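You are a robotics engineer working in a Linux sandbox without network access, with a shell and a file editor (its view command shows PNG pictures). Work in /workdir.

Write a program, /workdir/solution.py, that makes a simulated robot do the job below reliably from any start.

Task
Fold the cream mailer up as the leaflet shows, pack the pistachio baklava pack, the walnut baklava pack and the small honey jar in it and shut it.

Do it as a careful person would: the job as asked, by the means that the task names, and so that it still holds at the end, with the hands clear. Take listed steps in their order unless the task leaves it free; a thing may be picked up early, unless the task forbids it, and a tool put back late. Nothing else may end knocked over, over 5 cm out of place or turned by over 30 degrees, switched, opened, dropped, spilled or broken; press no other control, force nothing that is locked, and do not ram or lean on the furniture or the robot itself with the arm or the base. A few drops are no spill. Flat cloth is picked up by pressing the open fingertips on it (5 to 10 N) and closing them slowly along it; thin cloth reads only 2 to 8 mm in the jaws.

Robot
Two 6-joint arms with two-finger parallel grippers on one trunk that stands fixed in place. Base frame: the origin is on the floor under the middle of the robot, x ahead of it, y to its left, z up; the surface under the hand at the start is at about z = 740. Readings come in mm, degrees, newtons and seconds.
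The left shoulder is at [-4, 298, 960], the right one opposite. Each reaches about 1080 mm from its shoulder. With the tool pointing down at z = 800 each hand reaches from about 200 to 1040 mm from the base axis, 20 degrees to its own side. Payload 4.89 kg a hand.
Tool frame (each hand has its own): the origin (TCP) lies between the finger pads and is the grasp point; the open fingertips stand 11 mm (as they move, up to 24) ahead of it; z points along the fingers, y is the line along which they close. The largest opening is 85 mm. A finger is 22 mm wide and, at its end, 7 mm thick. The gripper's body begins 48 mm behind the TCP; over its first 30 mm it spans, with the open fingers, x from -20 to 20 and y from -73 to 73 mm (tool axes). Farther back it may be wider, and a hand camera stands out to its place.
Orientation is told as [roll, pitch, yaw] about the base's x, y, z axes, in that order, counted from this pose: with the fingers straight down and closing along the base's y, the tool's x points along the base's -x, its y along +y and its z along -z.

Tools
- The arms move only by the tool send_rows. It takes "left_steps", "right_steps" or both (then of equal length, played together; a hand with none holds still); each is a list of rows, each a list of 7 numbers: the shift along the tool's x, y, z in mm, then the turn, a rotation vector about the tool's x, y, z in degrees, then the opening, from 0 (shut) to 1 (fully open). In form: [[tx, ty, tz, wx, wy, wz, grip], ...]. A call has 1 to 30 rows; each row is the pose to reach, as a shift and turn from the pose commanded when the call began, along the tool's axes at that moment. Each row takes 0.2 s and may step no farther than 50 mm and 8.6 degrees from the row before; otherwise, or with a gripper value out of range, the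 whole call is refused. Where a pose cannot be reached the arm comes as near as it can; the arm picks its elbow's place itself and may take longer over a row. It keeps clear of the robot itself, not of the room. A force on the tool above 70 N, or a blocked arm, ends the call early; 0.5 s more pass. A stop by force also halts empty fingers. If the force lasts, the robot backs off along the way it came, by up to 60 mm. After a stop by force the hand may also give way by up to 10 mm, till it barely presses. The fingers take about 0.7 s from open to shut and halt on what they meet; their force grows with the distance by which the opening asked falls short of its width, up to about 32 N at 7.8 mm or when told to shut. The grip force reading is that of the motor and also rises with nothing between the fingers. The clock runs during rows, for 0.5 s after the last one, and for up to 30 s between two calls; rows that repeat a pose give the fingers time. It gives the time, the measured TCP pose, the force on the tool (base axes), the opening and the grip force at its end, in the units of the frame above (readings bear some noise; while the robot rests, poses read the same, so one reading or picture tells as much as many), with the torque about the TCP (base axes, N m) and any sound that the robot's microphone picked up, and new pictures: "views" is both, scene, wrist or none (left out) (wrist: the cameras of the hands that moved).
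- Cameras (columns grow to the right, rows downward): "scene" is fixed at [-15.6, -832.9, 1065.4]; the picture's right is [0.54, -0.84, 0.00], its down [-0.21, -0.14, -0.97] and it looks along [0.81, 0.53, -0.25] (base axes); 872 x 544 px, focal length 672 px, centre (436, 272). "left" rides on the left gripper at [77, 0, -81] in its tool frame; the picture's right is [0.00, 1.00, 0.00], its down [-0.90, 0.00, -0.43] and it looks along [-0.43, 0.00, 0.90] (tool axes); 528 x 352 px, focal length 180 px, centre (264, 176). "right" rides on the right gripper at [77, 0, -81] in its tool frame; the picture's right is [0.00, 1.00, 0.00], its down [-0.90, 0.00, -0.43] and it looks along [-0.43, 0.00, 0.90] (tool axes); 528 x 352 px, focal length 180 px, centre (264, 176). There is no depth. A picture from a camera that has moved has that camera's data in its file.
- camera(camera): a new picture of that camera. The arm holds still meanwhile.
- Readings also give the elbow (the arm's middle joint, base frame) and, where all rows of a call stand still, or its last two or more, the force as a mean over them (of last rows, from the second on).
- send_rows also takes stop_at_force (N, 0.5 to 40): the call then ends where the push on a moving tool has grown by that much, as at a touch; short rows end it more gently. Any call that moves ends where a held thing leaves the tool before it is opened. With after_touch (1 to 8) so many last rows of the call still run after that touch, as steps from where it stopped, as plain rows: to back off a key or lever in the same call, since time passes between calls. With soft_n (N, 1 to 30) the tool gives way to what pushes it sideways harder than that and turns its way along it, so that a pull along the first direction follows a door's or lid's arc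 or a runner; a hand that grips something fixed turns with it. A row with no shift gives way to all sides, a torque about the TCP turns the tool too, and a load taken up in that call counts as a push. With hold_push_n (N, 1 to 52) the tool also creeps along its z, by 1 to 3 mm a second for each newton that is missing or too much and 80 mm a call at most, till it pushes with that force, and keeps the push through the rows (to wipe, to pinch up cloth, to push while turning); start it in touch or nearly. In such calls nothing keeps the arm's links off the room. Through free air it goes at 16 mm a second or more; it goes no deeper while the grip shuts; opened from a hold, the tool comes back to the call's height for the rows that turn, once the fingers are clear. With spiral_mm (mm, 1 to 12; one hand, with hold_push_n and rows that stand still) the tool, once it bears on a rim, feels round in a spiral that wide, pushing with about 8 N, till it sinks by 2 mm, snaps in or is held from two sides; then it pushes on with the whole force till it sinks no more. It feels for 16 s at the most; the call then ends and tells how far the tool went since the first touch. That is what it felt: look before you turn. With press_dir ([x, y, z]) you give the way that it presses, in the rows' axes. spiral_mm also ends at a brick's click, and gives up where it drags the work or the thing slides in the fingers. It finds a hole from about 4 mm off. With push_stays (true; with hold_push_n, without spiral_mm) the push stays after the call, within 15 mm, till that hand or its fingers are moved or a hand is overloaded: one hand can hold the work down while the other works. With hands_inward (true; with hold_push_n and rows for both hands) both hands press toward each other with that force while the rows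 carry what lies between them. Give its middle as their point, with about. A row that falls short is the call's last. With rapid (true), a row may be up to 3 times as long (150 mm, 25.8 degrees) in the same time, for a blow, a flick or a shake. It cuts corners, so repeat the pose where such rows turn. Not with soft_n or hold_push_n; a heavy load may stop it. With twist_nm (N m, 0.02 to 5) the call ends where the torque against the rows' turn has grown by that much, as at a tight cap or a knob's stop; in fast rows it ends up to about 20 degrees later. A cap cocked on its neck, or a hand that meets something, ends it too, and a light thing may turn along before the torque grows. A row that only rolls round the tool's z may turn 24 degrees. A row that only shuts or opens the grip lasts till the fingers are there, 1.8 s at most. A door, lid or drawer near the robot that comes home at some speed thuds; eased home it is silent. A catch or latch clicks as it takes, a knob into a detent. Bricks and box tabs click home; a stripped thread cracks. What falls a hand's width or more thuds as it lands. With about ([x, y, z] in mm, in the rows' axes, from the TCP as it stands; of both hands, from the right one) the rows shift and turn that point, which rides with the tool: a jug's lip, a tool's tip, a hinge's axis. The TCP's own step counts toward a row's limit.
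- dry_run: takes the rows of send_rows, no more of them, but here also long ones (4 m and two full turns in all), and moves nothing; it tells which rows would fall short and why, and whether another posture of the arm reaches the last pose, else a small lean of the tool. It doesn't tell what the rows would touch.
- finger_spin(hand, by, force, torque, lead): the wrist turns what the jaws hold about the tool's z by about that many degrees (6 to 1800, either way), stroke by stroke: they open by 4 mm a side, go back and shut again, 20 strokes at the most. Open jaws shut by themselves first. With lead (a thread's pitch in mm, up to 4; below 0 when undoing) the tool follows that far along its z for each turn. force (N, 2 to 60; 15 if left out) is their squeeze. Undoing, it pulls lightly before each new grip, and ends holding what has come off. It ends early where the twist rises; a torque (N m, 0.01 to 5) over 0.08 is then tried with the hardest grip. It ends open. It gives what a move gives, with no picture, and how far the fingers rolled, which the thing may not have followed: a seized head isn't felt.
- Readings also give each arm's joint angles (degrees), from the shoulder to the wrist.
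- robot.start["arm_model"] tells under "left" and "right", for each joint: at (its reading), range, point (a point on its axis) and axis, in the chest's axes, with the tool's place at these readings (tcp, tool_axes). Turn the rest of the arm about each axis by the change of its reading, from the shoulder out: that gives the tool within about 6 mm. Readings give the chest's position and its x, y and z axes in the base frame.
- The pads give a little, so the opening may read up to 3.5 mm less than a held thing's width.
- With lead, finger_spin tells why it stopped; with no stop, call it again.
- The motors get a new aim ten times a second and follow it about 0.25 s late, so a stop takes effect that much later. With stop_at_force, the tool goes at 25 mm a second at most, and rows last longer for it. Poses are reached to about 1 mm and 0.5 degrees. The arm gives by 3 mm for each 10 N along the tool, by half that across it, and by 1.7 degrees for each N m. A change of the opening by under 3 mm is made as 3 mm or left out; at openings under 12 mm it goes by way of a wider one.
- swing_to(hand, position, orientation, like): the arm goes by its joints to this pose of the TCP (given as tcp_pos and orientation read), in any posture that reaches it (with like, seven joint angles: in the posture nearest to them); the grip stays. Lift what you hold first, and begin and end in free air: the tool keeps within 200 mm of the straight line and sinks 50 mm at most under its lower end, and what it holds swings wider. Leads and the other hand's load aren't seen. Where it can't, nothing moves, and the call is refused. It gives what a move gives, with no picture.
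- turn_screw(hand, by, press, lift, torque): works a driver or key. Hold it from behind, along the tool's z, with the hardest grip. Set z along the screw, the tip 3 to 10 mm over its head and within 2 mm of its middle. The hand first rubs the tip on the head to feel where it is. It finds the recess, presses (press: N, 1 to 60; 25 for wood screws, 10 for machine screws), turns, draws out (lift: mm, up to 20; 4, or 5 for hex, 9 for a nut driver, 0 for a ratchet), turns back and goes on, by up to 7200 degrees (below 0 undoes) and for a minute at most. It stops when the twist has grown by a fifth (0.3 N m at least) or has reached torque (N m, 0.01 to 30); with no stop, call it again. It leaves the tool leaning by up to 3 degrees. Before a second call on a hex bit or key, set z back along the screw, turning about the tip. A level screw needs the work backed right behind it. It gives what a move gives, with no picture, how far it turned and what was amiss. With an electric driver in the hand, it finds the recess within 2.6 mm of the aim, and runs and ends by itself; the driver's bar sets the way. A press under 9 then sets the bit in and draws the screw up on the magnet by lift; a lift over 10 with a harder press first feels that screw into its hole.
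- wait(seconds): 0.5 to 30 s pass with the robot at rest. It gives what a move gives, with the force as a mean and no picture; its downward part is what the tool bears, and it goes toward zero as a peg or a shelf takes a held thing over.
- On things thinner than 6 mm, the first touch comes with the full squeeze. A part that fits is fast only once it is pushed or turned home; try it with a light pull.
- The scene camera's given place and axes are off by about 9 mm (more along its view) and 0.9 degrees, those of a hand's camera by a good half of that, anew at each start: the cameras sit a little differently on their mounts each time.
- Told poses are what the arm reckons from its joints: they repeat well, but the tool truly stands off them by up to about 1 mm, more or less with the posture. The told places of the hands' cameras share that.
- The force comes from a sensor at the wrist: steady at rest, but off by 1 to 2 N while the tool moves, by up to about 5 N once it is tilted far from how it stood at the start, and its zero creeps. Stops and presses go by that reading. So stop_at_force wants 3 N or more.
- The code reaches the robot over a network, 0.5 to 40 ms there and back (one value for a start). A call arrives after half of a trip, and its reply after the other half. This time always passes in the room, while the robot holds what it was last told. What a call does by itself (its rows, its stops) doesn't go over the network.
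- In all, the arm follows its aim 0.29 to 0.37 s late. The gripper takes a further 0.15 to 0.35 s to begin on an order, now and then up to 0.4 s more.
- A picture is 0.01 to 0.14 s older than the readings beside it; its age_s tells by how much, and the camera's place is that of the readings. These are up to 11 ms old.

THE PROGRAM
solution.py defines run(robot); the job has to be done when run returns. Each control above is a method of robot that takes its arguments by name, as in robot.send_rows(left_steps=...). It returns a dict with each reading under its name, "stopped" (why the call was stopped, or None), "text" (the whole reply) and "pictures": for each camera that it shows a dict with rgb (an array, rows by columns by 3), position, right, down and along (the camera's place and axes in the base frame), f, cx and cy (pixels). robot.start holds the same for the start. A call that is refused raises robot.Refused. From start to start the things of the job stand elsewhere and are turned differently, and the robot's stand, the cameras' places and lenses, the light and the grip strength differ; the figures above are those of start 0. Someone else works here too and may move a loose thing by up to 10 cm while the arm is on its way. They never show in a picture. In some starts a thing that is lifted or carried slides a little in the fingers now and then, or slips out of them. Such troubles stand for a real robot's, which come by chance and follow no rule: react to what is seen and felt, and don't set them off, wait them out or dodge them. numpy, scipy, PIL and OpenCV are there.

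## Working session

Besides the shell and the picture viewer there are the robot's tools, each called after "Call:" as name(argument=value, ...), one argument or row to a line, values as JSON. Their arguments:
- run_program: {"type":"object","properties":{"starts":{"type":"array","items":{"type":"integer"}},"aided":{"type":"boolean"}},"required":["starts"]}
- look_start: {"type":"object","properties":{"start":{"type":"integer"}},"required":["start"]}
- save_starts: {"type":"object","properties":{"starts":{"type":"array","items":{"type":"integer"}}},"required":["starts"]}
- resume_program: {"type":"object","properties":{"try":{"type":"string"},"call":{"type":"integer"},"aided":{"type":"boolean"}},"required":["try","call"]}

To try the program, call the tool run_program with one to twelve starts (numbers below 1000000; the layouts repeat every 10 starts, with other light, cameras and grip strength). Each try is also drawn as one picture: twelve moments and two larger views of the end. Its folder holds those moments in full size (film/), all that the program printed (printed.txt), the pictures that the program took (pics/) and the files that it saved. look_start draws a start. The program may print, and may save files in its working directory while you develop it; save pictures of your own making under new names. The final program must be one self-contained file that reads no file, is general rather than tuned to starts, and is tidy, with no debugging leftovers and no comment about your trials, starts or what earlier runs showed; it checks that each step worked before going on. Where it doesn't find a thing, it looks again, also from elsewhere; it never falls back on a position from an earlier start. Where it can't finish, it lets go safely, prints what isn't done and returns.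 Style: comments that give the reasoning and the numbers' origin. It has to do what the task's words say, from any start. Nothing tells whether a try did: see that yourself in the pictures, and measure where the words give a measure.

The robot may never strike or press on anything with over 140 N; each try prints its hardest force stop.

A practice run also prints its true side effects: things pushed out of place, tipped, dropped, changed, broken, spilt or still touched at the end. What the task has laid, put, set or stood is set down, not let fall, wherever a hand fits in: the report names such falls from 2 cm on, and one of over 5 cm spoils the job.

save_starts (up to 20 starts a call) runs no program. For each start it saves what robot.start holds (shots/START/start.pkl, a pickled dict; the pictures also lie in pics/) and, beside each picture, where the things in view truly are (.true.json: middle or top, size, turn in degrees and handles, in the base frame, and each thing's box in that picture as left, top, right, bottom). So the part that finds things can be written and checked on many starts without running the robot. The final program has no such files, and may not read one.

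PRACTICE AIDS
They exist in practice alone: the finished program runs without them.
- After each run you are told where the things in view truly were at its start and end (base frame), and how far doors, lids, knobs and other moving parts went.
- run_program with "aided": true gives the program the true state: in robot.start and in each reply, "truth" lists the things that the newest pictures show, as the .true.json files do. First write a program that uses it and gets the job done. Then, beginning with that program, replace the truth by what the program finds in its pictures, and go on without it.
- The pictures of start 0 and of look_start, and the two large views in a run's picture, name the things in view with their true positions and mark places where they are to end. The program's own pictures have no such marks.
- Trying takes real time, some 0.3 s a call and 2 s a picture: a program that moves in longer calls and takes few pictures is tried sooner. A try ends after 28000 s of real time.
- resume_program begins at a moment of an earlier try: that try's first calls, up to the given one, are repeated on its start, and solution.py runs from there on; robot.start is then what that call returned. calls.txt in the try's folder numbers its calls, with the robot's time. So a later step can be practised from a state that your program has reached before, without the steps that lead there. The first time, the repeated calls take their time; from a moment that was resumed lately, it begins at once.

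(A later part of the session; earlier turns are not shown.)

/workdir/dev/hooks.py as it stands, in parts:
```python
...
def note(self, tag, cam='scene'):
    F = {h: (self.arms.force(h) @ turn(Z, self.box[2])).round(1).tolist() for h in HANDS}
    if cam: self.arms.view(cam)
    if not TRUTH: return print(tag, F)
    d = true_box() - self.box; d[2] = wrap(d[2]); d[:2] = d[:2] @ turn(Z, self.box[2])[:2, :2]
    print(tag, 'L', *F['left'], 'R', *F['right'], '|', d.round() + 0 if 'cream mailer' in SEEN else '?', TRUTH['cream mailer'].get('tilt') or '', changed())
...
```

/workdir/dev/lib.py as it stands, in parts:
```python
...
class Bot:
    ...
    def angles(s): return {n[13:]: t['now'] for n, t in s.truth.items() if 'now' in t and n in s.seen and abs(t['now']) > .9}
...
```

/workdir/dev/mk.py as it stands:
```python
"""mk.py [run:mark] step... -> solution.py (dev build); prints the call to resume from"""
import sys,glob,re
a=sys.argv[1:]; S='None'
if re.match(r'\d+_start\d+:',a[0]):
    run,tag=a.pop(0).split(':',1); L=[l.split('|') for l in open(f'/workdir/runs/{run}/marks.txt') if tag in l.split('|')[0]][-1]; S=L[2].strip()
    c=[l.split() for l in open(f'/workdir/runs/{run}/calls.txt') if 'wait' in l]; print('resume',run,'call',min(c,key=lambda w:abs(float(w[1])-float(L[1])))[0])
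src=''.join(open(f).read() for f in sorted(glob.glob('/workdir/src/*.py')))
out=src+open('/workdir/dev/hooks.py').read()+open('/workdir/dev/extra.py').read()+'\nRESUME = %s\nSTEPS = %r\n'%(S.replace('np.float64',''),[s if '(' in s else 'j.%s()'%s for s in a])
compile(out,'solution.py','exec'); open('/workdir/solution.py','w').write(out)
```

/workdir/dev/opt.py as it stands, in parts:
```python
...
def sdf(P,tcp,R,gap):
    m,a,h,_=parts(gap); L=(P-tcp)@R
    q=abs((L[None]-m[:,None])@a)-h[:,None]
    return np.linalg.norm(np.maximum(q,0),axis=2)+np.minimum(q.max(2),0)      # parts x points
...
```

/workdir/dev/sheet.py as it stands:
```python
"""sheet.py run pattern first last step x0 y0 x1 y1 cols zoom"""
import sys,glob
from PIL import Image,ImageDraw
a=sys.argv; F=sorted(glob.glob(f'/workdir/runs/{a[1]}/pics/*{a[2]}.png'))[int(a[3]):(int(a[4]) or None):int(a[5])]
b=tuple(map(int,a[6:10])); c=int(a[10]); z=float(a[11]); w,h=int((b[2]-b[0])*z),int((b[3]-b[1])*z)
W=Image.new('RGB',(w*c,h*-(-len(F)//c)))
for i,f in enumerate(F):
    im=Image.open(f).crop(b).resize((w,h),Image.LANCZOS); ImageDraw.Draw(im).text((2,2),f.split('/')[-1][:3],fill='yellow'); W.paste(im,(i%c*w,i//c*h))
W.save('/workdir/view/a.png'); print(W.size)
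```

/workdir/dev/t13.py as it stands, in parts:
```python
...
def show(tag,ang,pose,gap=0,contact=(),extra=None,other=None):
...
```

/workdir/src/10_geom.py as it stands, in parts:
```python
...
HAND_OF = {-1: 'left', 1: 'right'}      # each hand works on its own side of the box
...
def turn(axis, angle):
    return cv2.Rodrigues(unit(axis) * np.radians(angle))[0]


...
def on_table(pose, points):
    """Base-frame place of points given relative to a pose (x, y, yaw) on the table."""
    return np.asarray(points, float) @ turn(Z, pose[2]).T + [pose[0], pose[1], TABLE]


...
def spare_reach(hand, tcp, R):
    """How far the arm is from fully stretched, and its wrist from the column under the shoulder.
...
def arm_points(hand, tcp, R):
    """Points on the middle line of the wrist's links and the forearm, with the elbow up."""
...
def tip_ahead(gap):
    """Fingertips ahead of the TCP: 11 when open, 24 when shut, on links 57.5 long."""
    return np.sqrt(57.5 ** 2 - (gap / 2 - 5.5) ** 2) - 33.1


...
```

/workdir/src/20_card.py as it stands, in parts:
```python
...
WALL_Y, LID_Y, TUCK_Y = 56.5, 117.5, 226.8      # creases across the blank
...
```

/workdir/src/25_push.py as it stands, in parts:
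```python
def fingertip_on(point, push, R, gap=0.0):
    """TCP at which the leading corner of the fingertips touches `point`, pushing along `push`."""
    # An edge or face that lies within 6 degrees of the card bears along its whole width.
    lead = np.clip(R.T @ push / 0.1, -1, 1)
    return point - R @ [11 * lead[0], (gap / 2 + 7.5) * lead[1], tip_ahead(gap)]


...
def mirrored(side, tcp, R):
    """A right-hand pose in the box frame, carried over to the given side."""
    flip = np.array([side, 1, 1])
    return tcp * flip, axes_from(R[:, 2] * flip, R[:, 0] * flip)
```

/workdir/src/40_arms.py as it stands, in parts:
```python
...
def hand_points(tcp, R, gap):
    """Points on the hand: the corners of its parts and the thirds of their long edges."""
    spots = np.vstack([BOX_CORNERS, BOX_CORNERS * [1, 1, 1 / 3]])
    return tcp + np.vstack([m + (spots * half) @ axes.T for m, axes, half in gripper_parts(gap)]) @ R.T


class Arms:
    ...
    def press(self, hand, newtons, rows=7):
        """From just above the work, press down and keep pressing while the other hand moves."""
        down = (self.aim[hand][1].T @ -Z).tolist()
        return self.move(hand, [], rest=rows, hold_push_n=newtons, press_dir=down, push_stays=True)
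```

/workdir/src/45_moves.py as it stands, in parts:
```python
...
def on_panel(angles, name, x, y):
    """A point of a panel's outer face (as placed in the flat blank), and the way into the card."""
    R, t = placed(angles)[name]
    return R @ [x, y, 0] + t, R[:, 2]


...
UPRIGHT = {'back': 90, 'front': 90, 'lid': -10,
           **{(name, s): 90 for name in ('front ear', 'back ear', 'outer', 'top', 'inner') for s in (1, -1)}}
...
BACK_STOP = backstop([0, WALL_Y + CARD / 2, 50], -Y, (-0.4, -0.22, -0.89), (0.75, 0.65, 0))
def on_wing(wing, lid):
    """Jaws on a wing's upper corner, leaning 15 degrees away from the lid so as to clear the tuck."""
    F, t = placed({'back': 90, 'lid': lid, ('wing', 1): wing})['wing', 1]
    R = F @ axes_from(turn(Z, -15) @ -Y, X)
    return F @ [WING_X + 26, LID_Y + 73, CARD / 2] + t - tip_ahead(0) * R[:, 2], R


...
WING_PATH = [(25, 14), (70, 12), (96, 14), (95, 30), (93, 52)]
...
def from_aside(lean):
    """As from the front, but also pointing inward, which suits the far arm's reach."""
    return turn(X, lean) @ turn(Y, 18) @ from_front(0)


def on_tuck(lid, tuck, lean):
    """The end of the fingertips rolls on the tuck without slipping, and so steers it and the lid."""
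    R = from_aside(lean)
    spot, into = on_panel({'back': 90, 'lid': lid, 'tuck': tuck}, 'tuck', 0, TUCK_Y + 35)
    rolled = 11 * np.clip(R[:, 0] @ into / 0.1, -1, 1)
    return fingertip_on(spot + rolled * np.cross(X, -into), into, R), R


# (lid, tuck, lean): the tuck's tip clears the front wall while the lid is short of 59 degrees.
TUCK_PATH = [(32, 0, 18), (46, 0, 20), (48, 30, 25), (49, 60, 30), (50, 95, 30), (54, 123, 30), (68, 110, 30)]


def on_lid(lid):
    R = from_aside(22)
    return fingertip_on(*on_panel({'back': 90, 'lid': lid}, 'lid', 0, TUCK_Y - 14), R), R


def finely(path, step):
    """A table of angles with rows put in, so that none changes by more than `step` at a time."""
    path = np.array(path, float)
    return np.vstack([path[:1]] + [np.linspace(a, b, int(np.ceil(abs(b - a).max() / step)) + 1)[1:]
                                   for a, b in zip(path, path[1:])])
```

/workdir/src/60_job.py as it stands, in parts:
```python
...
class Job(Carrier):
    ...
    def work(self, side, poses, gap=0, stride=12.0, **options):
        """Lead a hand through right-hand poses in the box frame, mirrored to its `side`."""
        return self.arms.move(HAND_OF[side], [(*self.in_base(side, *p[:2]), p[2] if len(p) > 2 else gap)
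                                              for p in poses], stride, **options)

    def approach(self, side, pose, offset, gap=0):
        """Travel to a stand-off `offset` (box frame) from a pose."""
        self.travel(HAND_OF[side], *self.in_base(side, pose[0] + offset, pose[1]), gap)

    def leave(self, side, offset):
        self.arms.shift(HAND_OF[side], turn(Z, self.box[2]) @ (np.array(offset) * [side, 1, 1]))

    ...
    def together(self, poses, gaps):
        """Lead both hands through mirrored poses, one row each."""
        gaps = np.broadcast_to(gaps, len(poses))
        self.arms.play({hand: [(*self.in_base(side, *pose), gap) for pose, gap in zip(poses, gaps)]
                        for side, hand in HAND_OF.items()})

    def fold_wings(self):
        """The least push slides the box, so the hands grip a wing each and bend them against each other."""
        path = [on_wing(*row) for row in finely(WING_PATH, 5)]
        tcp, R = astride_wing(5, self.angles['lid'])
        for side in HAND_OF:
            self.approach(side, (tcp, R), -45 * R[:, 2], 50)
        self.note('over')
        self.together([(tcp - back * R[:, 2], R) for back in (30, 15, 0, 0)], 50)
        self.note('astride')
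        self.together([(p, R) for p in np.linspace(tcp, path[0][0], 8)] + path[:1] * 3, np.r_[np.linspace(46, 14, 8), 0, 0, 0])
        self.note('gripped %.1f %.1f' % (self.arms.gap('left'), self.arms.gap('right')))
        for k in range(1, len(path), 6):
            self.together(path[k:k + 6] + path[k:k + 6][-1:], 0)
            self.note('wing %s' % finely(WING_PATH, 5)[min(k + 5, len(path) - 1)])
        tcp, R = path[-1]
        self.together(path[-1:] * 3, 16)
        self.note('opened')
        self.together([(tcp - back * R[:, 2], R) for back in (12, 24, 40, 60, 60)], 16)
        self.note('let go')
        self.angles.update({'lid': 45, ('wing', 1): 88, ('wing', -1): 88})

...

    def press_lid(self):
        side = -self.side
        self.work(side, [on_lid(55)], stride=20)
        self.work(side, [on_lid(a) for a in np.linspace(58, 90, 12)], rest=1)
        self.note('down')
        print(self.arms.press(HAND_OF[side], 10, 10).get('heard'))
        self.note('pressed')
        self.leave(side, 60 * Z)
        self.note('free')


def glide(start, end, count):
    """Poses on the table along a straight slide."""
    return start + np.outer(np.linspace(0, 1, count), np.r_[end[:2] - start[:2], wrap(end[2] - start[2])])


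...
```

Call:
resume_program(
  try="035_start8",
  call=249,
  aided=true,
)

```text
start 8: the program ran to its end; ended at 534 s after 23 calls; force stops 0; side effects: gift box right dust is still touched; gift box left dust is still touched; picture: runs/036_start8/film.png
truly, at the start (base frame, mm): cream mailer middle [699.0, -322.0, 741.0], turned -126.0 degrees; pistachio baklava pack middle [934.0, -87.0, 754.0], turned -95.0 degrees; cream mailer inside top [702.0, -324.0, 743.0], turned -126.0 degrees; walnut baklava pack middle [978.0, -278.0, 754.0], turned -11.0 degrees; small honey jar middle [618.0, -639.0, 756.0], turned -164.0 degrees; cream mailer right front ear middle [562.0, -365.0, 741.0], turned to -0.0 degrees (shut 90.0, open 0.0); cream mailer right inner wall middle [587.0, -477.0, 741.0], turned to 0.0 degrees (shut 90.0, open 0.0); cream mailer right wall top middle [607.0, -450.0, 741.0], turned to 0.0 degrees (shut 90.0, open 0.0); cream mailer right outer wall middle [626.0, -422.0, 741.0], turned to -0.0 degrees (shut 90.0, open 0.0); cream mailer left front ear middle [697.0, -178.0, 741.0], turned to -0.0 degrees (shut 90.0, open 0.0); cream mailer front wall middle [629.0, -271.0, 741.0], turned to 0.0 degrees (shut 90.0, open 0.0); cream mailer right back ear middle [701.0, -465.0, 741.0], turned to 0.0 degrees (shut 90.0, open 0.0); cream mailer left wall top middle [791.0, -194.0, 741.0], turned to 0.0 degrees (shut 90.0, open 0.0); cream mailer left inner wall middle [811.0, -167.0, 741.0], turned to 0.0 degrees (shut 90.0, open 0.0); cream mailer left outer wall middle [772.0, -221.0, 741.0], turned to -0.0 degrees (shut 90.0, open 0.0)
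truly, at the end (base frame, mm): cream mailer middle [685.0, -279.0, 741.0], turned -100.0 degrees; pistachio baklava pack middle [699.0, -232.0, 757.0], turned 171.0 degrees; cream mailer inside top [689.0, -279.0, 743.0], turned -100.0 degrees; walnut baklava pack middle [694.0, -277.0, 757.0], turned -10.0 degrees; small honey jar middle [672.0, -323.0, 759.0], turned -52.0 degrees; cream mailer left lid wing middle [716.0, -199.0, 848.0], turned to 85.6 degrees (shut 90.0, open 0.0); cream mailer right lid wing middle [688.0, -364.0, 848.0], turned to 85.9 degrees (shut 90.0, open 0.0); cream mailer left wall top middle [700.0, -190.0, 802.0], turned to 94.3 degrees (shut 90.0, open 0.0); cream mailer right wall top middle [670.0, -368.0, 802.0], turned to 92.7 degrees (shut 90.0, open 0.0); cream mailer left inner wall middle [699.0, -193.0, 772.0], turned to 85.0 degrees (shut 90.0, open 0.0); cream mailer right inner wall middle [670.0, -364.0, 772.0], turned to 86.7 degrees (shut 90.0, open 0.0); cream mailer left outer wall middle [700.0, -186.0, 772.0], turned to 89.6 degrees (shut 90.0, open 0.0); cream mailer right outer wall middle [669.0, -371.0, 772.0], turned to 89.6 degrees (shut 90.0, open 0.0); cream mailer lid middle [723.0, -285.0, 855.0], turned to 17.4 degrees (shut 90.0, open 0.0); cream mailer front wall middle [629.0, -269.0, 772.0], turned to 90.5 degrees (shut 90.0, open 0.0); cream mailer tuck flap middle [698.0, -281.0, 932.0], turned to -0.0 degrees (shut 90.0, open 0.0)
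truly, parts that move: cream mailer right front ear turns from 90 (shut) to 0 (open) degrees: -0 at the start, -0 to -0 on the way, -0 at the end; cream mailer right inner wall turns from 90 (shut) to 0 (open) degrees: 0 at the start, 0 to 86.7 on the way, 86.7 at the end; cream mailer right wall top turns from 90 (shut) to 0 (open) degrees: 0 at the start, 0 to 92.8 on the way, 92.7 at the end; cream mailer right outer wall turns from 90 (shut) to 0 (open) degrees: -0 at the start, -0 to 89.6 on the way, 89.6 at the end; cream mailer left front ear turns from 90 (shut) to 0 (open) degrees: -0 at the start, -0 to -0 on the way, -0 at the end; cream mailer front wall turns from 90 (shut) to 0 (open) degrees: 0 at the start, 0 to 90.6 on the way, 90.5 at the end; cream mailer right back ear turns from 90 (shut) to 0 (open) degrees: 0 at the start, 0 to 0 on the way, 0 at the end; cream mailer left wall top turns from 90 (shut) to 0 (open) degrees: 0 at the start, 0 to 94.5 on the way, 94.3 at the end
over L -0.2 0.1 -0.5 R 0.0 -0.7 -1.1 | [0. 0. 0.]  tL=94 lid=-10 tR=93 oL=90 iL=85 wR=8 oR=90 iR=86 back=89
astride L -0.3 0.0 -0.3 R 0.3 -0.7 -0.7 | [0. 0. 0.]  
gripped 3.2 3.2 L 3.1 0.2 -0.7 R -2.3 -0.1 -1.3 | [0. 1. 1.] 2 wL=24 lid=11 wR=25 back=91
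wing [55.  12.7] L 0.4 0.9 -0.4 R -0.3 -0.5 -1.1 | [0. 0. 1.] 2 wL=54 lid=9 wR=55
wing [83. 13.] L -3.3 0.4 -0.2 R 4.0 -0.5 -1.7 | [ 1. -1.  1.] 2 wL=82 wR=84
wing [95.2 26. ] L -3.5 2.5 1.5 R 4.5 -1.0 -1.6 | [ 1. -2.  1.] 1 wL=95 lid=23 wR=96 front=91
wing [93. 52.] L -1.8 1.8 3.3 R 5.0 -1.8 -2.0 | [ 1. -4.  1.]  wL=93 lid=50 wR=94
opened L 0.1 0.8 0.7 R 1.3 -1.4 -1.8 | [ 2. -4.  1.]  wL=84 lid=30 wR=85
let go L 0.1 1.1 0.3 R 1.3 -1.4 -2.2 | [  1. -54.   0.]  wL=86 lid=17 wR=86
later L 0.2 1.2 0.3 R 1.3 -0.7 -2.6 | [  1. -54.   0.]
```

```bash
cd /workdir && python3 - <<'E'
p='src/45_moves.py'; s=open(p).read()
a=s.index('TUCK_PATH ='); b=s.index('def on_lid')
s=s[:a]+'''TUCK_PATH = [(50, 0, 18), (72, 12, 20), (74, 45, 25), (65, 75, 30), (54, 95, 30), (51, 110, 30), (54, 123, 30), (68, 110, 30)]


'''+s[b:]
open(p,'w').write(s)
p='src/60_job.py'; s=open(p).read()
a=s.index("        tcp, R = path[-1]\n        self.together(path[-1:] * 3, 16)"); b=s.index('    def press_lid')
s=s[:a]+'''        self.angles.update({'lid': 50, ('wing', 1): 88, ('wing', -1): 88})

    def leave_wing(self, side):
        tcp, R = on_wing(*WING_PATH[-1])
        self.work(side, [(tcp, R)], 32, rest=2)
        self.note('opened')
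        self.work(side, [(tcp - 65 * R[:, 2], R)], 32, 15)
        self.note('left')

    def tuck_in(self):
        """The lid would spring open, so one hand keeps its wing till the other bears on the tuck."""
        side = self.side
        rows = finely(TUCK_PATH, 6)
        path = [on_tuck(*row) for row in rows]
        self.leave_wing(-side)
        self.approach(-side, path[0], [0, 8, 14])
        self.work(-side, path[:1], rest=1)
        self.note('on tuck')
        self.leave_wing(side)
        self.approach(side, BACK_STOP, [10, 25, 25])
        self.work(side, [BACK_STOP], rest=1)
        self.note('backstop')
        for k in range(1, len(path), 3):
            self.work(-side, path[k:k + 3], rest=1)
            self.note('tuck %s' % rows[min(k + 2, len(path) - 1)])
        tcp, R = path[-1]
        self.work(-side, [(tcp - y * Y, R) for y in (5, 10, 15, 25)] + [(tcp - 25 * Y + 50 * Z, R)])
        self.note('off')
        self.leave(side, [20, 30, 60])

'''+s[b:]
a=s.index("        self.note('over')"); 
s=s.replace("        self.note('over')\n","").replace("        self.note('astride')\n","")
a=s.index("        for k in range(1, len(path), 6):\n            self.together"); b=s.index("        self.angles.update({'lid': 50")
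s=s[:a]+"        self.together(path[1:] + path[-1:], 0)\n        self.note('wings')\n"+s[b:]
open(p,'w').write(s)
E
cat > dev/t22.py <<'E'
exec(open('/workdir/dev/t13.py').read().split("if __name__")[0])
W={**UPRIGHT,('wing',1):90,('wing',-1):90}
p=on_tuck(*TUCK_PATH[0]); q=on_wing(*WING_PATH[-1])
for b in (0,30,65): print(sdf(hand_points(*mirrored(-1,q[0]-b*q[1][:,2],q[1]),32),*p,0).min(), cKDTree(arm_points('left',*[on_table((735,-300,-100),mirrored(-1,*p)[0]),turn(Z,-100)@mirrored(-1,*p)[1]])).query(arm_points('right',on_table((735,-300,-100),q[0]-b*q[1][:,2]),turn(Z,-100)@q[1]))[0].min())
for l,t,a in TUCK_PATH:
    p=on_tuck(l,t,a); show('tuck %d %d'%(l,t),{**W,'lid':l,'tuck':t},p,0,[p[0]+24*p[1][:,2]],other=(*mirrored(-1,*BACK_STOP),0)); print('    ',p[0])
E
python3 dev/t22.py; python3 dev/mk.py 035_start8:JAR fold_wings tuck_in press_lid "j.arms.wait(5); j.note('later')"
```

```text
41.30401398623375 268.291628693419
44.4764877535707 268.9370884826212
58.04578521709983 273.8735298487387
tuck 50 0 min 1.3 | back/tuck 10 pad/tuck 14 link/tuck 28 other 93
     [  0.3 -58.9 190.9]
tuck 72 12 min 1.1 | back/tuck 13 pad/tuck 16 inner/tuck 32 other 122
     [  0.3 -91.3 130.1]
tuck 74 45 min 0.4 | back/tuck 14 pad/tuck 17 link/tuck 36 other 123
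     [  0.3 -90.8 100.4]
tuck 65 75 min 1.6 | back/tuck 14 pad/tuck 16 inner/tuck 32 other 112
     [  0.3 -81.3 107.7]
tuck 54 95 min 2.1 | back/tuck 13 pad/tuck 15 inner/lid 28 other 98
     [  0.3 -67.7 123.3]
tuck 51 110 min 2.5 | back/tuck 12 pad/tuck 14 inner/lid 23 other 91
     [  0.3 -59.8 125.5]
tuck 54 123 min 1.9 | pad/tuck 11 back/tuck 13 inner/lid 17 other 88
     [  0.3 -56.8 119.2]
tuck 68 110 min 1.9 | pad/lid 12 back/tuck 13 back/lid 14 other 101
     [  0.3 -69.3  95.9]
resume 035_start8 call 249
```

Call:
resume_program(
  try="035_start8",
  call=249,
  aided=true,
)

```text
start 8: the program ran to its end; ended at 581 s after 58 calls; force stops 0; side effects: none; picture: runs/037_start8/film.png
truly, at the start (base frame, mm): cream mailer middle [699.0, -322.0, 741.0], turned -126.0 degrees; pistachio baklava pack middle [934.0, -87.0, 754.0], turned -95.0 degrees; cream mailer inside top [702.0, -324.0, 743.0], turned -126.0 degrees; walnut baklava pack middle [978.0, -278.0, 754.0], turned -11.0 degrees; small honey jar middle [618.0, -639.0, 756.0], turned -164.0 degrees; cream mailer right front ear middle [562.0, -365.0, 741.0], turned to -0.0 degrees (shut 90.0, open 0.0); cream mailer right inner wall middle [587.0, -477.0, 741.0], turned to 0.0 degrees (shut 90.0, open 0.0); cream mailer right wall top middle [607.0, -450.0, 741.0], turned to 0.0 degrees (shut 90.0, open 0.0); cream mailer right outer wall middle [626.0, -422.0, 741.0], turned to -0.0 degrees (shut 90.0, open 0.0); cream mailer left front ear middle [697.0, -178.0, 741.0], turned to -0.0 degrees (shut 90.0, open 0.0); cream mailer front wall middle [629.0, -271.0, 741.0], turned to 0.0 degrees (shut 90.0, open 0.0); cream mailer right back ear middle [701.0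, -465.0, 741.0], turned to 0.0 degrees (shut 90.0, open 0.0); cream mailer left wall top middle [791.0, -194.0, 741.0], turned to 0.0 degrees (shut 90.0, open 0.0); cream mailer left inner wall middle [811.0, -167.0, 741.0], turned to 0.0 degrees (shut 90.0, open 0.0); cream mailer left outer wall middle [772.0, -221.0, 741.0], turned to -0.0 degrees (shut 90.0, open 0.0)
truly, at the end (base frame, mm): cream mailer middle [735.0, -285.0, 741.0], turned -99.0 degrees; pistachio baklava pack middle [745.0, -239.0, 757.0], turned 171.0 degrees; cream mailer inside top [739.0, -286.0, 743.0], turned -99.0 degrees; walnut baklava pack middle [739.0, -283.0, 757.0], turned -9.0 degrees; small honey jar middle [731.0, -331.0, 759.0], turned -53.0 degrees; cream mailer tuck flap middle [663.0, -274.0, 850.0], turned to 0.3 degrees (shut 90.0, open 0.0); cream mailer lid middle [739.0, -286.0, 822.0], turned to 68.4 degrees (shut 90.0, open 0.0); cream mailer back wall middle [790.0, -294.0, 772.0], turned to 91.2 degrees (shut 90.0, open 0.0); cream mailer front wall middle [680.0, -276.0, 772.0], turned to 90.5 degrees (shut 90.0, open 0.0); cream mailer right lid wing middle [718.0, -366.0, 801.0], turned to 88.5 degrees (shut 90.0, open 0.0); cream mailer left lid wing middle [744.0, -203.0, 801.0], turned to 88.5 degrees (shut 90.0, open 0.0); cream mailer right wall top middle [721.0, -374.0, 802.0], turned to 92.7 degrees (shut 90.0, open 0.0); cream mailer left wall top middle [750.0, -196.0, 802.0], turned to 94.3 degrees (shut 90.0, open 0.0); cream mailer right back ear middle [752.0, -379.0, 770.0], turned to 89.5 degrees (shut 90.0, open 0.0); cream mailer right inner wall middle [722.0, -371.0, 772.0], turned to 86.6 degrees (shut 90.0, open 0.0); cream mailer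 left inner wall middle [749.0, -200.0, 772.0], turned to 85.0 degrees (shut 90.0, open 0.0)
truly, parts that move: cream mailer right front ear turns from 90 (shut) to 0 (open) degrees: -0 at the start, -0 to -0 on the way, -0 at the end; cream mailer right inner wall turns from 90 (shut) to 0 (open) degrees: 0 at the start, 0 to 86.6 on the way, 86.6 at the end; cream mailer right wall top turns from 90 (shut) to 0 (open) degrees: 0 at the start, 0 to 92.8 on the way, 92.7 at the end; cream mailer right outer wall turns from 90 (shut) to 0 (open) degrees: -0 at the start, -0 to 89.6 on the way, 89.6 at the end; cream mailer left front ear turns from 90 (shut) to 0 (open) degrees: -0 at the start, -0 to -0 on the way, -0 at the end; cream mailer front wall turns from 90 (shut) to 0 (open) degrees: 0 at the start, 0 to 90.6 on the way, 90.5 at the end; cream mailer right back ear turns from 90 (shut) to 0 (open) degrees: 0 at the start, 0 to 89.5 on the way, 89.5 at the end; cream mailer left wall top turns from 90 (shut) to 0 (open) degrees: 0 at the start, 0 to 94.5 on the way, 94.3 at the end
gripped 3.2 3.2 L 3.0 1.0 -0.5 R -3.3 0.1 -1.1 | [-1. -1.  1.] 2 wL=23 tL=94 lid=10 tR=93 oL=90 iL=85 wR=25 oR=90 iR=86 back=91
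wings L -1.8 2.1 3.9 R 4.7 -1.6 -2.1 | [ 1. -4.  1.]  wL=92 lid=50 wR=95 front=91
opened L 0.6 0.5 0.6 R 1.6 -1.6 -1.6 | [-1. -3.  1.]  wL=88 wR=94
left L 0.8 1.2 -0.1 R 1.2 -1.3 -1.8 | [-1. -3.  1.]  
on tuck L -0.2 0.4 -0.6 R 1.1 -1.5 -1.9 | [-1. -3.  1.]  
opened L -0.4 1.0 -0.1 R 0.9 -0.9 -2.5 | [-1. -3.  1.]  lid=47 wR=88
left L -0.1 1.3 -0.1 R 0.6 -0.9 -2.2 | [-1. -3.  1.]  tuck=1
backstop L -0.4 0.7 0.1 R -0.9 0.3 -0.2 | [-1. -3.  1.]  tuck=2
tuck [66.5  9.  19.5] L 0.1 0.4 1.3 R -0.9 0.1 -0.2 | [-1. -3.  1.]  tuck=4 lid=66
tuck [72.7 23.  21.7] L 0.2 -0.2 1.4 R -1.2 0.5 -0.1 | [-1. -3.  1.]  lid=76
tuck [73.7 39.5 24.2] L 0.1 -0.8 1.1 R -0.9 0.1 -0.2 | [-1. -3.  1.]  lid=82
tuck [70.4 57.  27. ] L -0.8 0.3 -0.2 R -0.8 0.1 -0.2 | [-1. -3.  1.]  tuck=2
tuck [65. 75. 30.] L 0.1 -0.8 -0.4 R -1.1 0.2 -0.2 | [-1. -3.  1.]  lid=81
tuck [56.8 90.  30. ] L -0.1 0.2 -0.1 R -1.1 0.2 -0.2 | [-1. -3.  1.]  lid=75
tuck [ 52. 105.  30.] L 0.1 -0.2 -0.7 R -1.0 0.2 -0.2 | [-1. -3.  1.]  lid=72
tuck [ 53.  118.7  30. ] L 0.2 -0.1 0.5 R -0.9 0.4 -0.1 | [-1. -3.  1.]  lid=73
tuck [ 63.3 114.3  30. ] L 0.3 1.2 1.3 R -1.2 0.4 -0.1 | [-1. -3.  1.]  lid=82
tuck [ 68. 110.  30.] L 0.6 0.9 1.0 R -1.1 0.3 -0.3 | [-1. -3.  1.]  lid=86
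off L -0.2 0.3 -0.5 R -1.1 0.2 -0.3 | [-1. -3.  1.]  lid=72
down L 0.5 0.1 1.7 R -1.3 -0.1 -0.9 | [-1. -3.  1.]  wL=89 lid=87 wR=89
None
pressed L -0.0 -0.3 8.8 R -1.4 -0.0 -1.0 | [-1. -3.  1.]  tuck=0
free L -0.2 0.4 -1.1 R -1.5 -0.2 -0.9 | [-1. -3.  1.]  lid=68
later L -0.0 0.2 -1.2 R -1.6 -0.2 -0.8 | [-1. -3.  1.]
```

```bash
cd /workdir && python3 - <<'E'
p='src/45_moves.py'; s=open(p).read()
a=s.index('TUCK_PATH ='); b=s.index('def on_lid')
s=s[:a]+'''TUCK_PATH = [(50, 0, 18), (87, 0, 15), (87, 42, 20), (83, 64, 25), (75, 83, 30), (64, 95, 30), (51, 108, 30), (51, 132, 30), (70, 118, 30)]


'''+s[b:]
s=s.replace("'tuck', 0, TUCK_Y + 35)","'tuck', 0, TUCK_Y + 30)")
open(p,'w').write(s)
p='src/60_job.py'; s=open(p).read()
s=s.replace("        self.note('opened')\n","").replace("        self.note('left')\n","")
open(p,'w').write(s)
E
python3 dev/t22.py | grep tuck; python3 dev/mk.py 035_start8:JAR fold_wings tuck_in press_lid "j.arms.wait(5); j.note('later')"
```

```text
tuck 50 0 min 1.4 | back/tuck 10 pad/tuck 11 inner/tuck 24 other 89
tuck 87 0 min 1.8 | back/tuck 13 pad/tuck 15 inner/tuck 33 other 117
tuck 87 42 min 0.6 | back/front 14 pad/front 15 pad/tuck 17 other 119
tuck 83 64 min 0.7 | back/front 14 pad/lid 15 pad/tuck 16 other 119
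tuck 75 83 min 0.7 | back/tuck 14 pad/lid 14 pad/tuck 15 other 112
tuck 64 95 min 0.7 | back/tuck 14 pad/tuck 14 inner/lid 26 other 103
tuck 51 108 min 0.7 | back/tuck 14 pad/tuck 14 inner/lid 26 other 91
tuck 51 132 min 0.6 | back/tuck 9 pad/lid 10 back/lid 12 other 84
tuck 70 118 min 0.6 | back/tuck 8 pad/lid 9 back/lid 13 other 99
resume 035_start8 call 249
```

Call:
resume_program(
  try="035_start8",
  call=249,
  aided=true,
)

```text
start 8: the program ran to its end; ended at 585 s after 58 calls; force stops 0; side effects: none; picture: runs/038_start8/film.png
truly, at the start (base frame, mm): cream mailer middle [699.0, -322.0, 741.0], turned -126.0 degrees; pistachio baklava pack middle [934.0, -87.0, 754.0], turned -95.0 degrees; cream mailer inside top [702.0, -324.0, 743.0], turned -126.0 degrees; walnut baklava pack middle [978.0, -278.0, 754.0], turned -11.0 degrees; small honey jar middle [618.0, -639.0, 756.0], turned -164.0 degrees; cream mailer right front ear middle [562.0, -365.0, 741.0], turned to -0.0 degrees (shut 90.0, open 0.0); cream mailer right inner wall middle [587.0, -477.0, 741.0], turned to 0.0 degrees (shut 90.0, open 0.0); cream mailer right wall top middle [607.0, -450.0, 741.0], turned to 0.0 degrees (shut 90.0, open 0.0); cream mailer right outer wall middle [626.0, -422.0, 741.0], turned to -0.0 degrees (shut 90.0, open 0.0); cream mailer left front ear middle [697.0, -178.0, 741.0], turned to -0.0 degrees (shut 90.0, open 0.0); cream mailer front wall middle [629.0, -271.0, 741.0], turned to 0.0 degrees (shut 90.0, open 0.0); cream mailer right back ear middle [701.0, -465.0, 741.0], turned to 0.0 degrees (shut 90.0, open 0.0); cream mailer left wall top middle [791.0, -194.0, 741.0], turned to 0.0 degrees (shut 90.0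, open 0.0); cream mailer left inner wall middle [811.0, -167.0, 741.0], turned to 0.0 degrees (shut 90.0, open 0.0); cream mailer left outer wall middle [772.0, -221.0, 741.0], turned to -0.0 degrees (shut 90.0, open 0.0)
truly, at the end (base frame, mm): cream mailer middle [741.0, -286.0, 741.0], turned -99.0 degrees; pistachio baklava pack middle [750.0, -238.0, 757.0], turned 171.0 degrees; cream mailer inside top [745.0, -287.0, 743.0], turned -99.0 degrees; walnut baklava pack middle [743.0, -283.0, 757.0], turned -8.0 degrees; small honey jar middle [735.0, -332.0, 759.0], turned -52.0 degrees; cream mailer tuck flap middle [668.0, -275.0, 846.0], turned to 5.5 degrees (shut 90.0, open 0.0); cream mailer lid middle [745.0, -287.0, 821.0], turned to 68.9 degrees (shut 90.0, open 0.0); cream mailer back wall middle [796.0, -295.0, 772.0], turned to 91.3 degrees (shut 90.0, open 0.0); cream mailer front wall middle [686.0, -278.0, 772.0], turned to 90.6 degrees (shut 90.0, open 0.0); cream mailer right lid wing middle [724.0, -367.0, 800.0], turned to 88.5 degrees (shut 90.0, open 0.0); cream mailer left lid wing middle [749.0, -204.0, 800.0], turned to 88.5 degrees (shut 90.0, open 0.0); cream mailer right wall top middle [728.0, -376.0, 802.0], turned to 92.7 degrees (shut 90.0, open 0.0); cream mailer left wall top middle [755.0, -197.0, 802.0], turned to 94.3 degrees (shut 90.0, open 0.0); cream mailer right back ear middle [758.0, -380.0, 770.0], turned to 89.5 degrees (shut 90.0, open 0.0); cream mailer right inner wall middle [728.0, -372.0, 772.0], turned to 86.6 degrees (shut 90.0, open 0.0); cream mailer left inner wall middle [754.0, -201.0, 772.0], turned to 85.0 degrees (shut 90.0, open 0.0)
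truly, parts that move: cream mailer right front ear turns from 90 (shut) to 0 (open) degrees: -0 at the start, -0 to -0 on the way, -0 at the end; cream mailer right inner wall turns from 90 (shut) to 0 (open) degrees: 0 at the start, 0 to 86.6 on the way, 86.6 at the end; cream mailer right wall top turns from 90 (shut) to 0 (open) degrees: 0 at the start, 0 to 92.8 on the way, 92.7 at the end; cream mailer right outer wall turns from 90 (shut) to 0 (open) degrees: -0 at the start, -0 to 89.6 on the way, 89.6 at the end; cream mailer left front ear turns from 90 (shut) to 0 (open) degrees: -0 at the start, -0 to -0 on the way, -0 at the end; cream mailer front wall turns from 90 (shut) to 0 (open) degrees: 0 at the start, 0 to 91.2 on the way, 90.6 at the end; cream mailer right back ear turns from 90 (shut) to 0 (open) degrees: 0 at the start, 0 to 89.5 on the way, 89.5 at the end; cream mailer left wall top turns from 90 (shut) to 0 (open) degrees: 0 at the start, 0 to 94.5 on the way, 94.3 at the end
gripped 3.2 3.2 L 3.0 1.0 -0.5 R -3.3 0.1 -1.1 | [-1. -1.  1.] 2 wL=23 tL=94 lid=10 tR=93 oL=90 iL=85 wR=25 oR=90 iR=86 back=91
wings L -1.8 2.1 3.9 R 4.7 -1.6 -2.1 | [ 1. -4.  1.]  wL=92 lid=50 wR=95 front=91
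on tuck L -0.4 0.1 -0.5 R 1.2 -1.8 -1.8 | [-1. -3.  1.]  wL=88 wR=94
backstop L -0.3 0.6 -0.1 R -0.7 0.4 -0.5 | [-1. -3.  1.]  tuck=2 lid=47 wR=88
tuck [65.9  0.  16.7] L -0.1 0.2 1.9 R -1.1 0.3 -0.5 | [-1. -3.  1.]  tuck=4 lid=62
tuck [81.7  0.  15.4] L 0.0 1.1 0.9 R -1.1 0.1 -0.5 | [-1. -3.  1.]  lid=79
tuck [87.  12.  16.4] L 0.0 0.0 1.2 R -1.0 0.2 -0.3 | [-1. -3.  1.]  wL=89 lid=87 wR=89
tuck [87.  30.  18.6] L -1.3 -2.7 5.1 R -0.9 0.3 -0.5 | [-2. -2.  1.]  tuck=14
tuck [86.  47.5 21.2] L 0.2 -1.3 6.3 R -1.0 0.3 -0.6 | [-1. -1.  1.]  tuck=20
tuck [83. 64. 25.] L -2.0 -2.6 4.6 R -0.8 0.4 -0.4 | [-1.  2.  1.]  
tuck [77.  78.2 28.8] L -0.2 -0.7 0.5 R -0.8 1.2 -0.2 | [-2.  3.  1.]  tuck=10
tuck [64. 95. 30.] L 0.0 0.0 -0.8 R -0.8 0.9 -0.1 | [-2.  3.  1.]  tuck=7 lid=79
tuck [ 51. 108.  30.] L 0.2 0.1 -1.1 R -1.0 0.6 -0.1 | [-2.  3.  1.]  lid=73
tuck [ 51. 126.  30.] L 0.0 -0.1 -0.6 R -1.0 0.6 -0.4 | [-2.  3.  1.]  
tuck [ 60.5 125.   30. ] L 0.1 0.8 1.2 R -0.9 0.7 -0.7 | [-2.  3.  1.]  lid=76
tuck [ 70. 118.  30.] L 0.4 0.6 0.9 R -0.9 0.6 -0.5 | [-2.  3.  1.]  lid=84
off L -0.3 0.2 -1.1 R -1.0 0.4 -0.1 | [-2.  3.  1.]  lid=77
down L -0.9 0.0 2.1 R -0.8 -0.3 -0.5 | [-2.  3.  1.]  lid=88
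None
pressed L -0.9 -0.5 9.9 R -1.0 -0.1 -0.8 | [-2.  3.  1.]  tuck=6
free L -0.2 0.5 -0.8 R -1.1 -0.4 -0.7 | [-2.  3.  1.]  lid=69
later L -0.2 0.6 -0.7 R -1.1 -0.3 -0.9 | [-2.  3.  1.]
```

```bash
cd /workdir && ls runs/038_start8/pics/*.png | wc -l; python3 dev/sheet.py 038_start8 scene -18 -2 1 250 150 470 370 4 1.4; sed -n 1,200p runs/038_start8/calls.txt | tail -5
```

```text
21
(1232, 1232)
196 413.4 s send_rows
197 415.6 s send_rows
198 417.2 s send_rows
199 418.9 s send_rows
200 418.9 s camera
```

View /workdir/view/a.png

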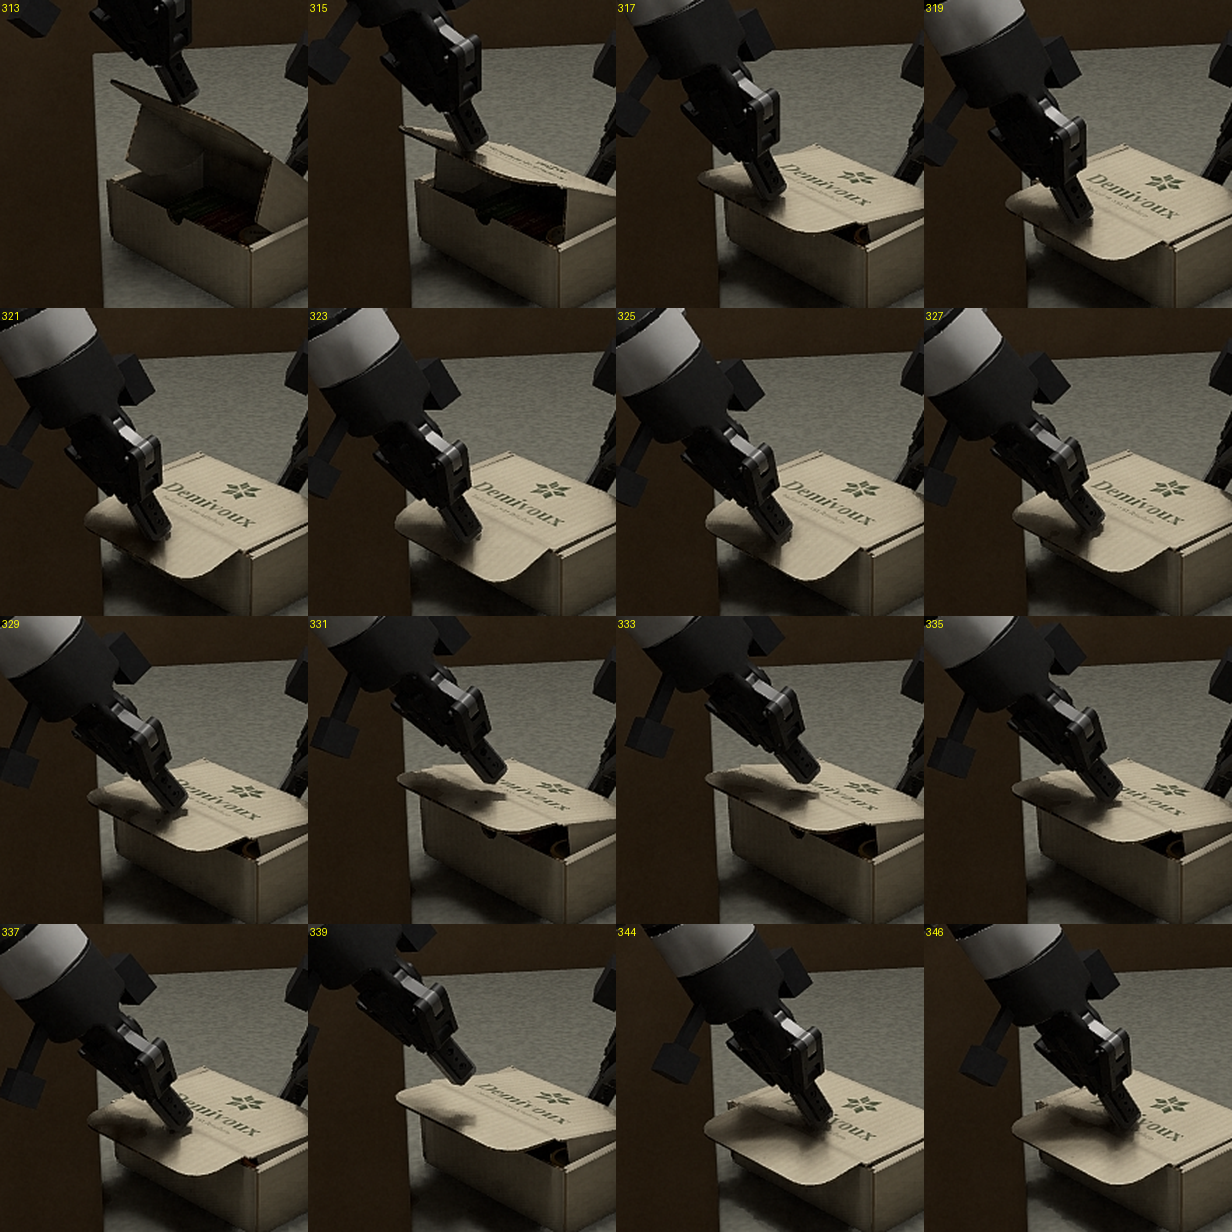

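```bash
cd /workdir && python3 - <<'E'
p='src/45_moves.py'; s=open(p).read()
a=s.index('def on_tuck'); b=s.index('def on_lid')
s=s[:a]+'''def on_tuck(lid, tuck, lean):
    """The fingertips' rear edge stays on one spot of the tuck, and so steers both it and the lid."""
    R = from_aside(lean)
    spot = on_panel({'back': 90, 'lid': lid, 'tuck': tuck}, 'tuck', 0, TUCK_Y + 38)[0]
    return fingertip_on(spot, Y + X / 2 - Z / 9 * 0, R), R


# (lid, tuck, lean): the tuck's tip clears the front wall while the lid is short of 59 degrees.
TUCK_PATH = [(55, 0, 15), (87, 0, 12), (88, 50, 12), (84, 72, 18), (75, 90, 25), (62, 101, 28), (45, 106, 28), (45, 136, 28), (66, 124, 28)]


'''+s[b:]
s=s.replace("fingertip_on(spot, Y + X / 2 - Z / 9 * 0, R), R","spot - R @ [-11, 0, tip_ahead(0)], R")
open(p,'w').write(s)
p='src/60_job.py'; s=open(p).read()
a=s.index('    def tuck_in'); b=s.index('def glide')
s=s[:a]+'''    def lower_lid(self):
        """The lid would spring open, so one hand keeps its wing till the other bears on the lid."""
        side = self.side
        self.leave_wing(-side)
        self.approach(-side, on_lid(52), [0, 8, 14])
        self.work(-side, [on_lid(52)], rest=1)
        self.leave_wing(side)
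        self.work(-side, [on_lid(a) for a in (*range(56, 89, 4), 80, 70, 60, 45)])
        self.angles['lid'] = 68
        self.note('lowered')

    def tuck_in(self):
        side = self.side
        rows = finely(TUCK_PATH, 6)
        path = [on_tuck(*row) for row in rows]
        self.approach(side, BACK_STOP, [10, 25, 25])
        self.work(side, [BACK_STOP], rest=1)
        self.approach(-side, path[0], [0, 0, 10])
        for k in range(0, len(path), 3):
            self.work(-side, path[k:k + 3], rest=1)
            self.note('tuck %s' % rows[min(k + 2, len(path) - 1)])
        tcp, R = path[-1]
        self.work(-side, [(tcp - y * Y, R) for y in (5, 10, 15, 25)] + [(tcp - 25 * Y + 50 * Z, R)])
        self.note('off')
        self.leave(side, [20, 30, 60])

    def press_lid(self):
        side = -self.side
        self.work(side, [on_lid(55)], stride=20)
        self.work(side, [on_lid(a) for a in np.linspace(58, 90, 12)], rest=1)
        self.note('down')
        print(self.arms.press(HAND_OF[side], 10, 10).get('heard'))
        self.note('pressed')
        self.leave(side, 60 * Z)
        self.note('free')


'''+s[b:]
open(p,'w').write(s)
E
cat >> dev/t22.py <<'E'
for l,t,a in TUCK_PATH:
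    tcp,R=mirrored(-1,*on_tuck(l,t,a)); print(round(spare_reach('left',on_table((735,-300,-100),tcp),turn(Z,-100)@R)),end=' ')
E
python3 dev/t22.py | grep -v '^   '; python3 dev/mk.py 035_start8:JAR fold_wings lower_lid tuck_in press_lid "j.arms.wait(5); j.note('later')"
```

```text
13.933412141507672 261.8435368341994
23.138679401176926 262.03388201776175
35.802309998739204 266.55785949645093
tuck 55 0 min -5.1 | back/tuck 9 pad/tuck 15 link/tuck 20 other 115
tuck 87 0 min -4.8 | back/tuck 12 pad/tuck 16 link/tuck 29 other 128
tuck 88 50 min 1.0 | back/tuck 11 pad/tuck 13 inner/tuck 24 other 116
tuck 84 72 min 1.0 | pad/tuck 12 back/tuck 14 inner/tuck 18 other 117
tuck 75 90 min 0.9 | back/front 10 pad/tuck 11 inner/tuck 17 other 117
tuck 62 101 min 1.0 | back/tuck 10 pad/tuck 12 inner/tuck 19 other 107
tuck 45 106 min 0.8 | back/tuck 12 pad/tuck 14 inner/tuck 25 other 96
tuck 45 136 min 0.7 | inner/tuck 9 back/tuck 10 pad/tuck 11 other 78
tuck 66 124 min -4.2 | inner/tuck 4 inner/lid 6 back/tuck 8 other 94
80 102 95 104 115 115 104 90 104 
resume 035_start8 call 249
```

Call:
resume_program(
  try="035_start8",
  call=249,
  aided=true,
)

```text
start 8: the program ran to its end; ended at 589 s after 61 calls; force stops 0; side effects: none; picture: runs/039_start8/film.png
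truly, at the start (base frame, mm): cream mailer middle [699.0, -322.0, 741.0], turned -126.0 degrees; pistachio baklava pack middle [934.0, -87.0, 754.0], turned -95.0 degrees; cream mailer inside top [702.0, -324.0, 743.0], turned -126.0 degrees; walnut baklava pack middle [978.0, -278.0, 754.0], turned -11.0 degrees; small honey jar middle [618.0, -639.0, 756.0], turned -164.0 degrees; cream mailer right front ear middle [562.0, -365.0, 741.0], turned to -0.0 degrees (shut 90.0, open 0.0); cream mailer right inner wall middle [587.0, -477.0, 741.0], turned to 0.0 degrees (shut 90.0, open 0.0); cream mailer right wall top middle [607.0, -450.0, 741.0], turned to 0.0 degrees (shut 90.0, open 0.0); cream mailer right outer wall middle [626.0, -422.0, 741.0], turned to -0.0 degrees (shut 90.0, open 0.0); cream mailer left front ear middle [697.0, -178.0, 741.0], turned to -0.0 degrees (shut 90.0, open 0.0); cream mailer front wall middle [629.0, -271.0, 741.0], turned to 0.0 degrees (shut 90.0, open 0.0); cream mailer right back ear middle [701.0, -465.0, 741.0], turned to 0.0 degrees (shut 90.0, open 0.0); cream mailer left wall top middle [791.0, -194.0, 741.0], turned to 0.0 degrees (shut 90.0, open 0.0); cream mailer left inner wall middle [811.0, -167.0, 741.0], turned to 0.0 degrees (shut 90.0, open 0.0); cream mailer left outer wall middle [772.0, -221.0, 741.0], turned to -0.0 degrees (shut 90.0, open 0.0)
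truly, at the end (base frame, mm): cream mailer middle [818.0, -266.0, 741.0], turned 3.0 degrees; pistachio baklava pack middle [766.0, -263.0, 757.0], turned -89.0 degrees; cream mailer inside top [818.0, -262.0, 743.0], turned 3.0 degrees; walnut baklava pack middle [812.0, -264.0, 757.0], turned 93.0 degrees; small honey jar middle [866.0, -263.0, 759.0], turned 49.0 degrees; cream mailer left lid wing middle [736.0, -269.0, 825.0], turned to 87.8 degrees (shut 90.0, open 0.0); cream mailer left wall top middle [728.0, -271.0, 802.0], turned to 92.9 degrees (shut 90.0, open 0.0); cream mailer tuck flap middle [820.0, -297.0, 904.0], turned to -25.3 degrees (shut 90.0, open 0.0); cream mailer left outer wall middle [725.0, -271.0, 772.0], turned to 89.5 degrees (shut 90.0, open 0.0); cream mailer left inner wall middle [732.0, -271.0, 772.0], turned to 86.4 degrees (shut 90.0, open 0.0); cream mailer lid middle [817.0, -248.0, 841.0], turned to 46.2 degrees (shut 90.0, open 0.0); cream mailer front wall middle [822.0, -323.0, 772.0], turned to 89.1 degrees (shut 90.0, open 0.0); cream mailer right lid wing middle [901.0, -259.0, 825.0], turned to 87.8 degrees (shut 90.0, open 0.0); cream mailer right wall top middle [908.0, -261.0, 802.0], turned to 92.0 degrees (shut 90.0, open 0.0); cream mailer right inner wall middle [905.0, -261.0, 772.0], turned to 87.3 degrees (shut 90.0, open 0.0); cream mailer right outer wall middle [912.0, -260.0, 772.0], turned to 89.5 degrees (shut 90.0, open 0.0)
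truly, parts that move: cream mailer right front ear turns from 90 (shut) to 0 (open) degrees: -0 at the start, -0 to -0 on the way, -0 at the end; cream mailer right inner wall turns from 90 (shut) to 0 (open) degrees: 0 at the start, 0 to 87.3 on the way, 87.3 at the end; cream mailer right wall top turns from 90 (shut) to 0 (open) degrees: 0 at the start, 0 to 92.8 on the way, 92 at the end; cream mailer right outer wall turns from 90 (shut) to 0 (open) degrees: -0 at the start, -0 to 89.6 on the way, 89.5 at the end; cream mailer left front ear turns from 90 (shut) to 0 (open) degrees: -0 at the start, -0 to 91 on the way, 89.5 at the end; cream mailer front wall turns from 90 (shut) to 0 (open) degrees: 0 at the start, 0 to 90.6 on the way, 89.1 at the end; cream mailer right back ear turns from 90 (shut) to 0 (open) degrees: 0 at the start, 0 to 0 on the way, 0 at the end; cream mailer left wall top turns from 90 (shut) to 0 (open) degrees: 0 at the start, 0 to 94.5 on the way, 92.9 at the end
gripped 3.2 3.2 L 3.0 1.0 -0.5 R -3.3 0.1 -1.1 | [-1. -1.  1.] 2 wL=23 tL=94 lid=10 tR=93 oL=90 iL=85 wR=25 oR=90 iR=86 back=91
wings L -1.8 2.1 3.9 R 4.7 -1.6 -2.1 | [ 1. -4.  1.]  wL=92 lid=50 wR=95 front=91
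lowered L -0.2 -0.0 -1.0 R 0.5 -0.6 -2.5 | [-3.  0.  4.]  wL=88 tuck=-28 lid=54 wR=88
tuck [65.7  0.  14. ] L -0.0 0.1 -0.3 R 0.1 3.7 9.8 | [-31.  10.  95.]  tuck=-42 lid=63 front=87
tuck [81.7  0.  12.5] L -0.5 0.1 -0.2 R 0.2 3.4 9.7 | [-31.  10.  95.]  
tuck [87.2 11.1 12. ] L -0.6 -0.2 -0.2 R 0.2 3.4 9.6 | [-31.  10.  95.]  
tuck [87.6 27.8 12. ] L -0.6 -0.1 -0.1 R 0.2 3.7 9.7 | [-31.  10.  95.]  
tuck [87.9 44.4 12. ] L 0.3 -2.6 0.8 R 0.2 3.7 9.3 | [-31.  10.  95.]  
tuck [86. 61. 15.] L -0.8 -15.6 4.6 R 0.2 10.8 6.2 | [-30.  11.  95.]  feL=91
tuck [81.  78.  20.3] L -1.0 -15.2 -0.2 R -0.5 12.7 6.8 | [-32.  19.  95.]  tuck=-39 lid=65
tuck [70.7 93.7 26. ] L -0.9 -20.9 -4.8 R -0.4 19.3 11.3 | [-31.  25.  94.] 2 oL=90
tuck [ 56.3 102.7  28. ] L -0.7 -5.1 -2.7 R 0.8 9.2 10.0 | [-33.  23.  94.]  wL=115 oL=90 front=86 feL=90
tuck [ 45. 112.  28.] L -3.1 -22.4 -9.1 R 1.0 22.0 13.6 | [-33.  22.  94.] 3 wL=121 lid=64
tuck [ 45. 130.  28.] L -2.3 -24.3 -4.1 R 0.5 21.4 12.9 | [-35.  27.  93.] 4 tuck=-25 front=85
tuck [ 55.5 130.   28. ] L 1.3 -9.6 0.3 R 0.1 6.3 11.3 | [-38.  29.  92.] 2 wL=119 tuck=-23
tuck [ 66. 124.  28.] L 0.4 1.0 7.7 R 1.3 0.8 9.2 | [-37.  29.  92.]  wL=114 tuck=-25 tL=93 iL=86
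off L -0.6 -0.0 -0.8 R 1.3 -1.7 10.2 | [-37.  29.  92.]  wL=88 lid=65
down L -0.2 0.4 -0.3 R -1.4 -0.2 -0.7 | [-35.  75. 103.]  lid=46 front=89
None
pressed L -0.3 0.5 0.0 R -1.2 -0.0 -0.9 | [-35.  75. 103.]  back=90
free L -0.2 0.3 -0.9 R -1.2 -0.0 -1.1 | [-35.  75. 103.]  
later L -0.2 0.4 -0.8 R -1.3 0.2 -0.9 | [-35.  75. 103.]
```

```bash
cd /workdir && python3 - <<'E'
p='src/60_job.py'; s=open(p).read()
s=s.replace("self.work(side, [(tcp - 65 * R[:, 2], R)], 32, 15)","self.work(side, [(tcp - 50 * R[:, 2], R), (tcp - 75 * R[:, 2] + 65 * X, R)], 32, 15)")
open(p,'w').write(s)
E
python3 dev/mk.py 035_start8:JAR fold_wings lower_lid tuck_in press_lid "j.arms.wait(5); j.note('later')"
```

```text
resume 035_start8 call 249
```

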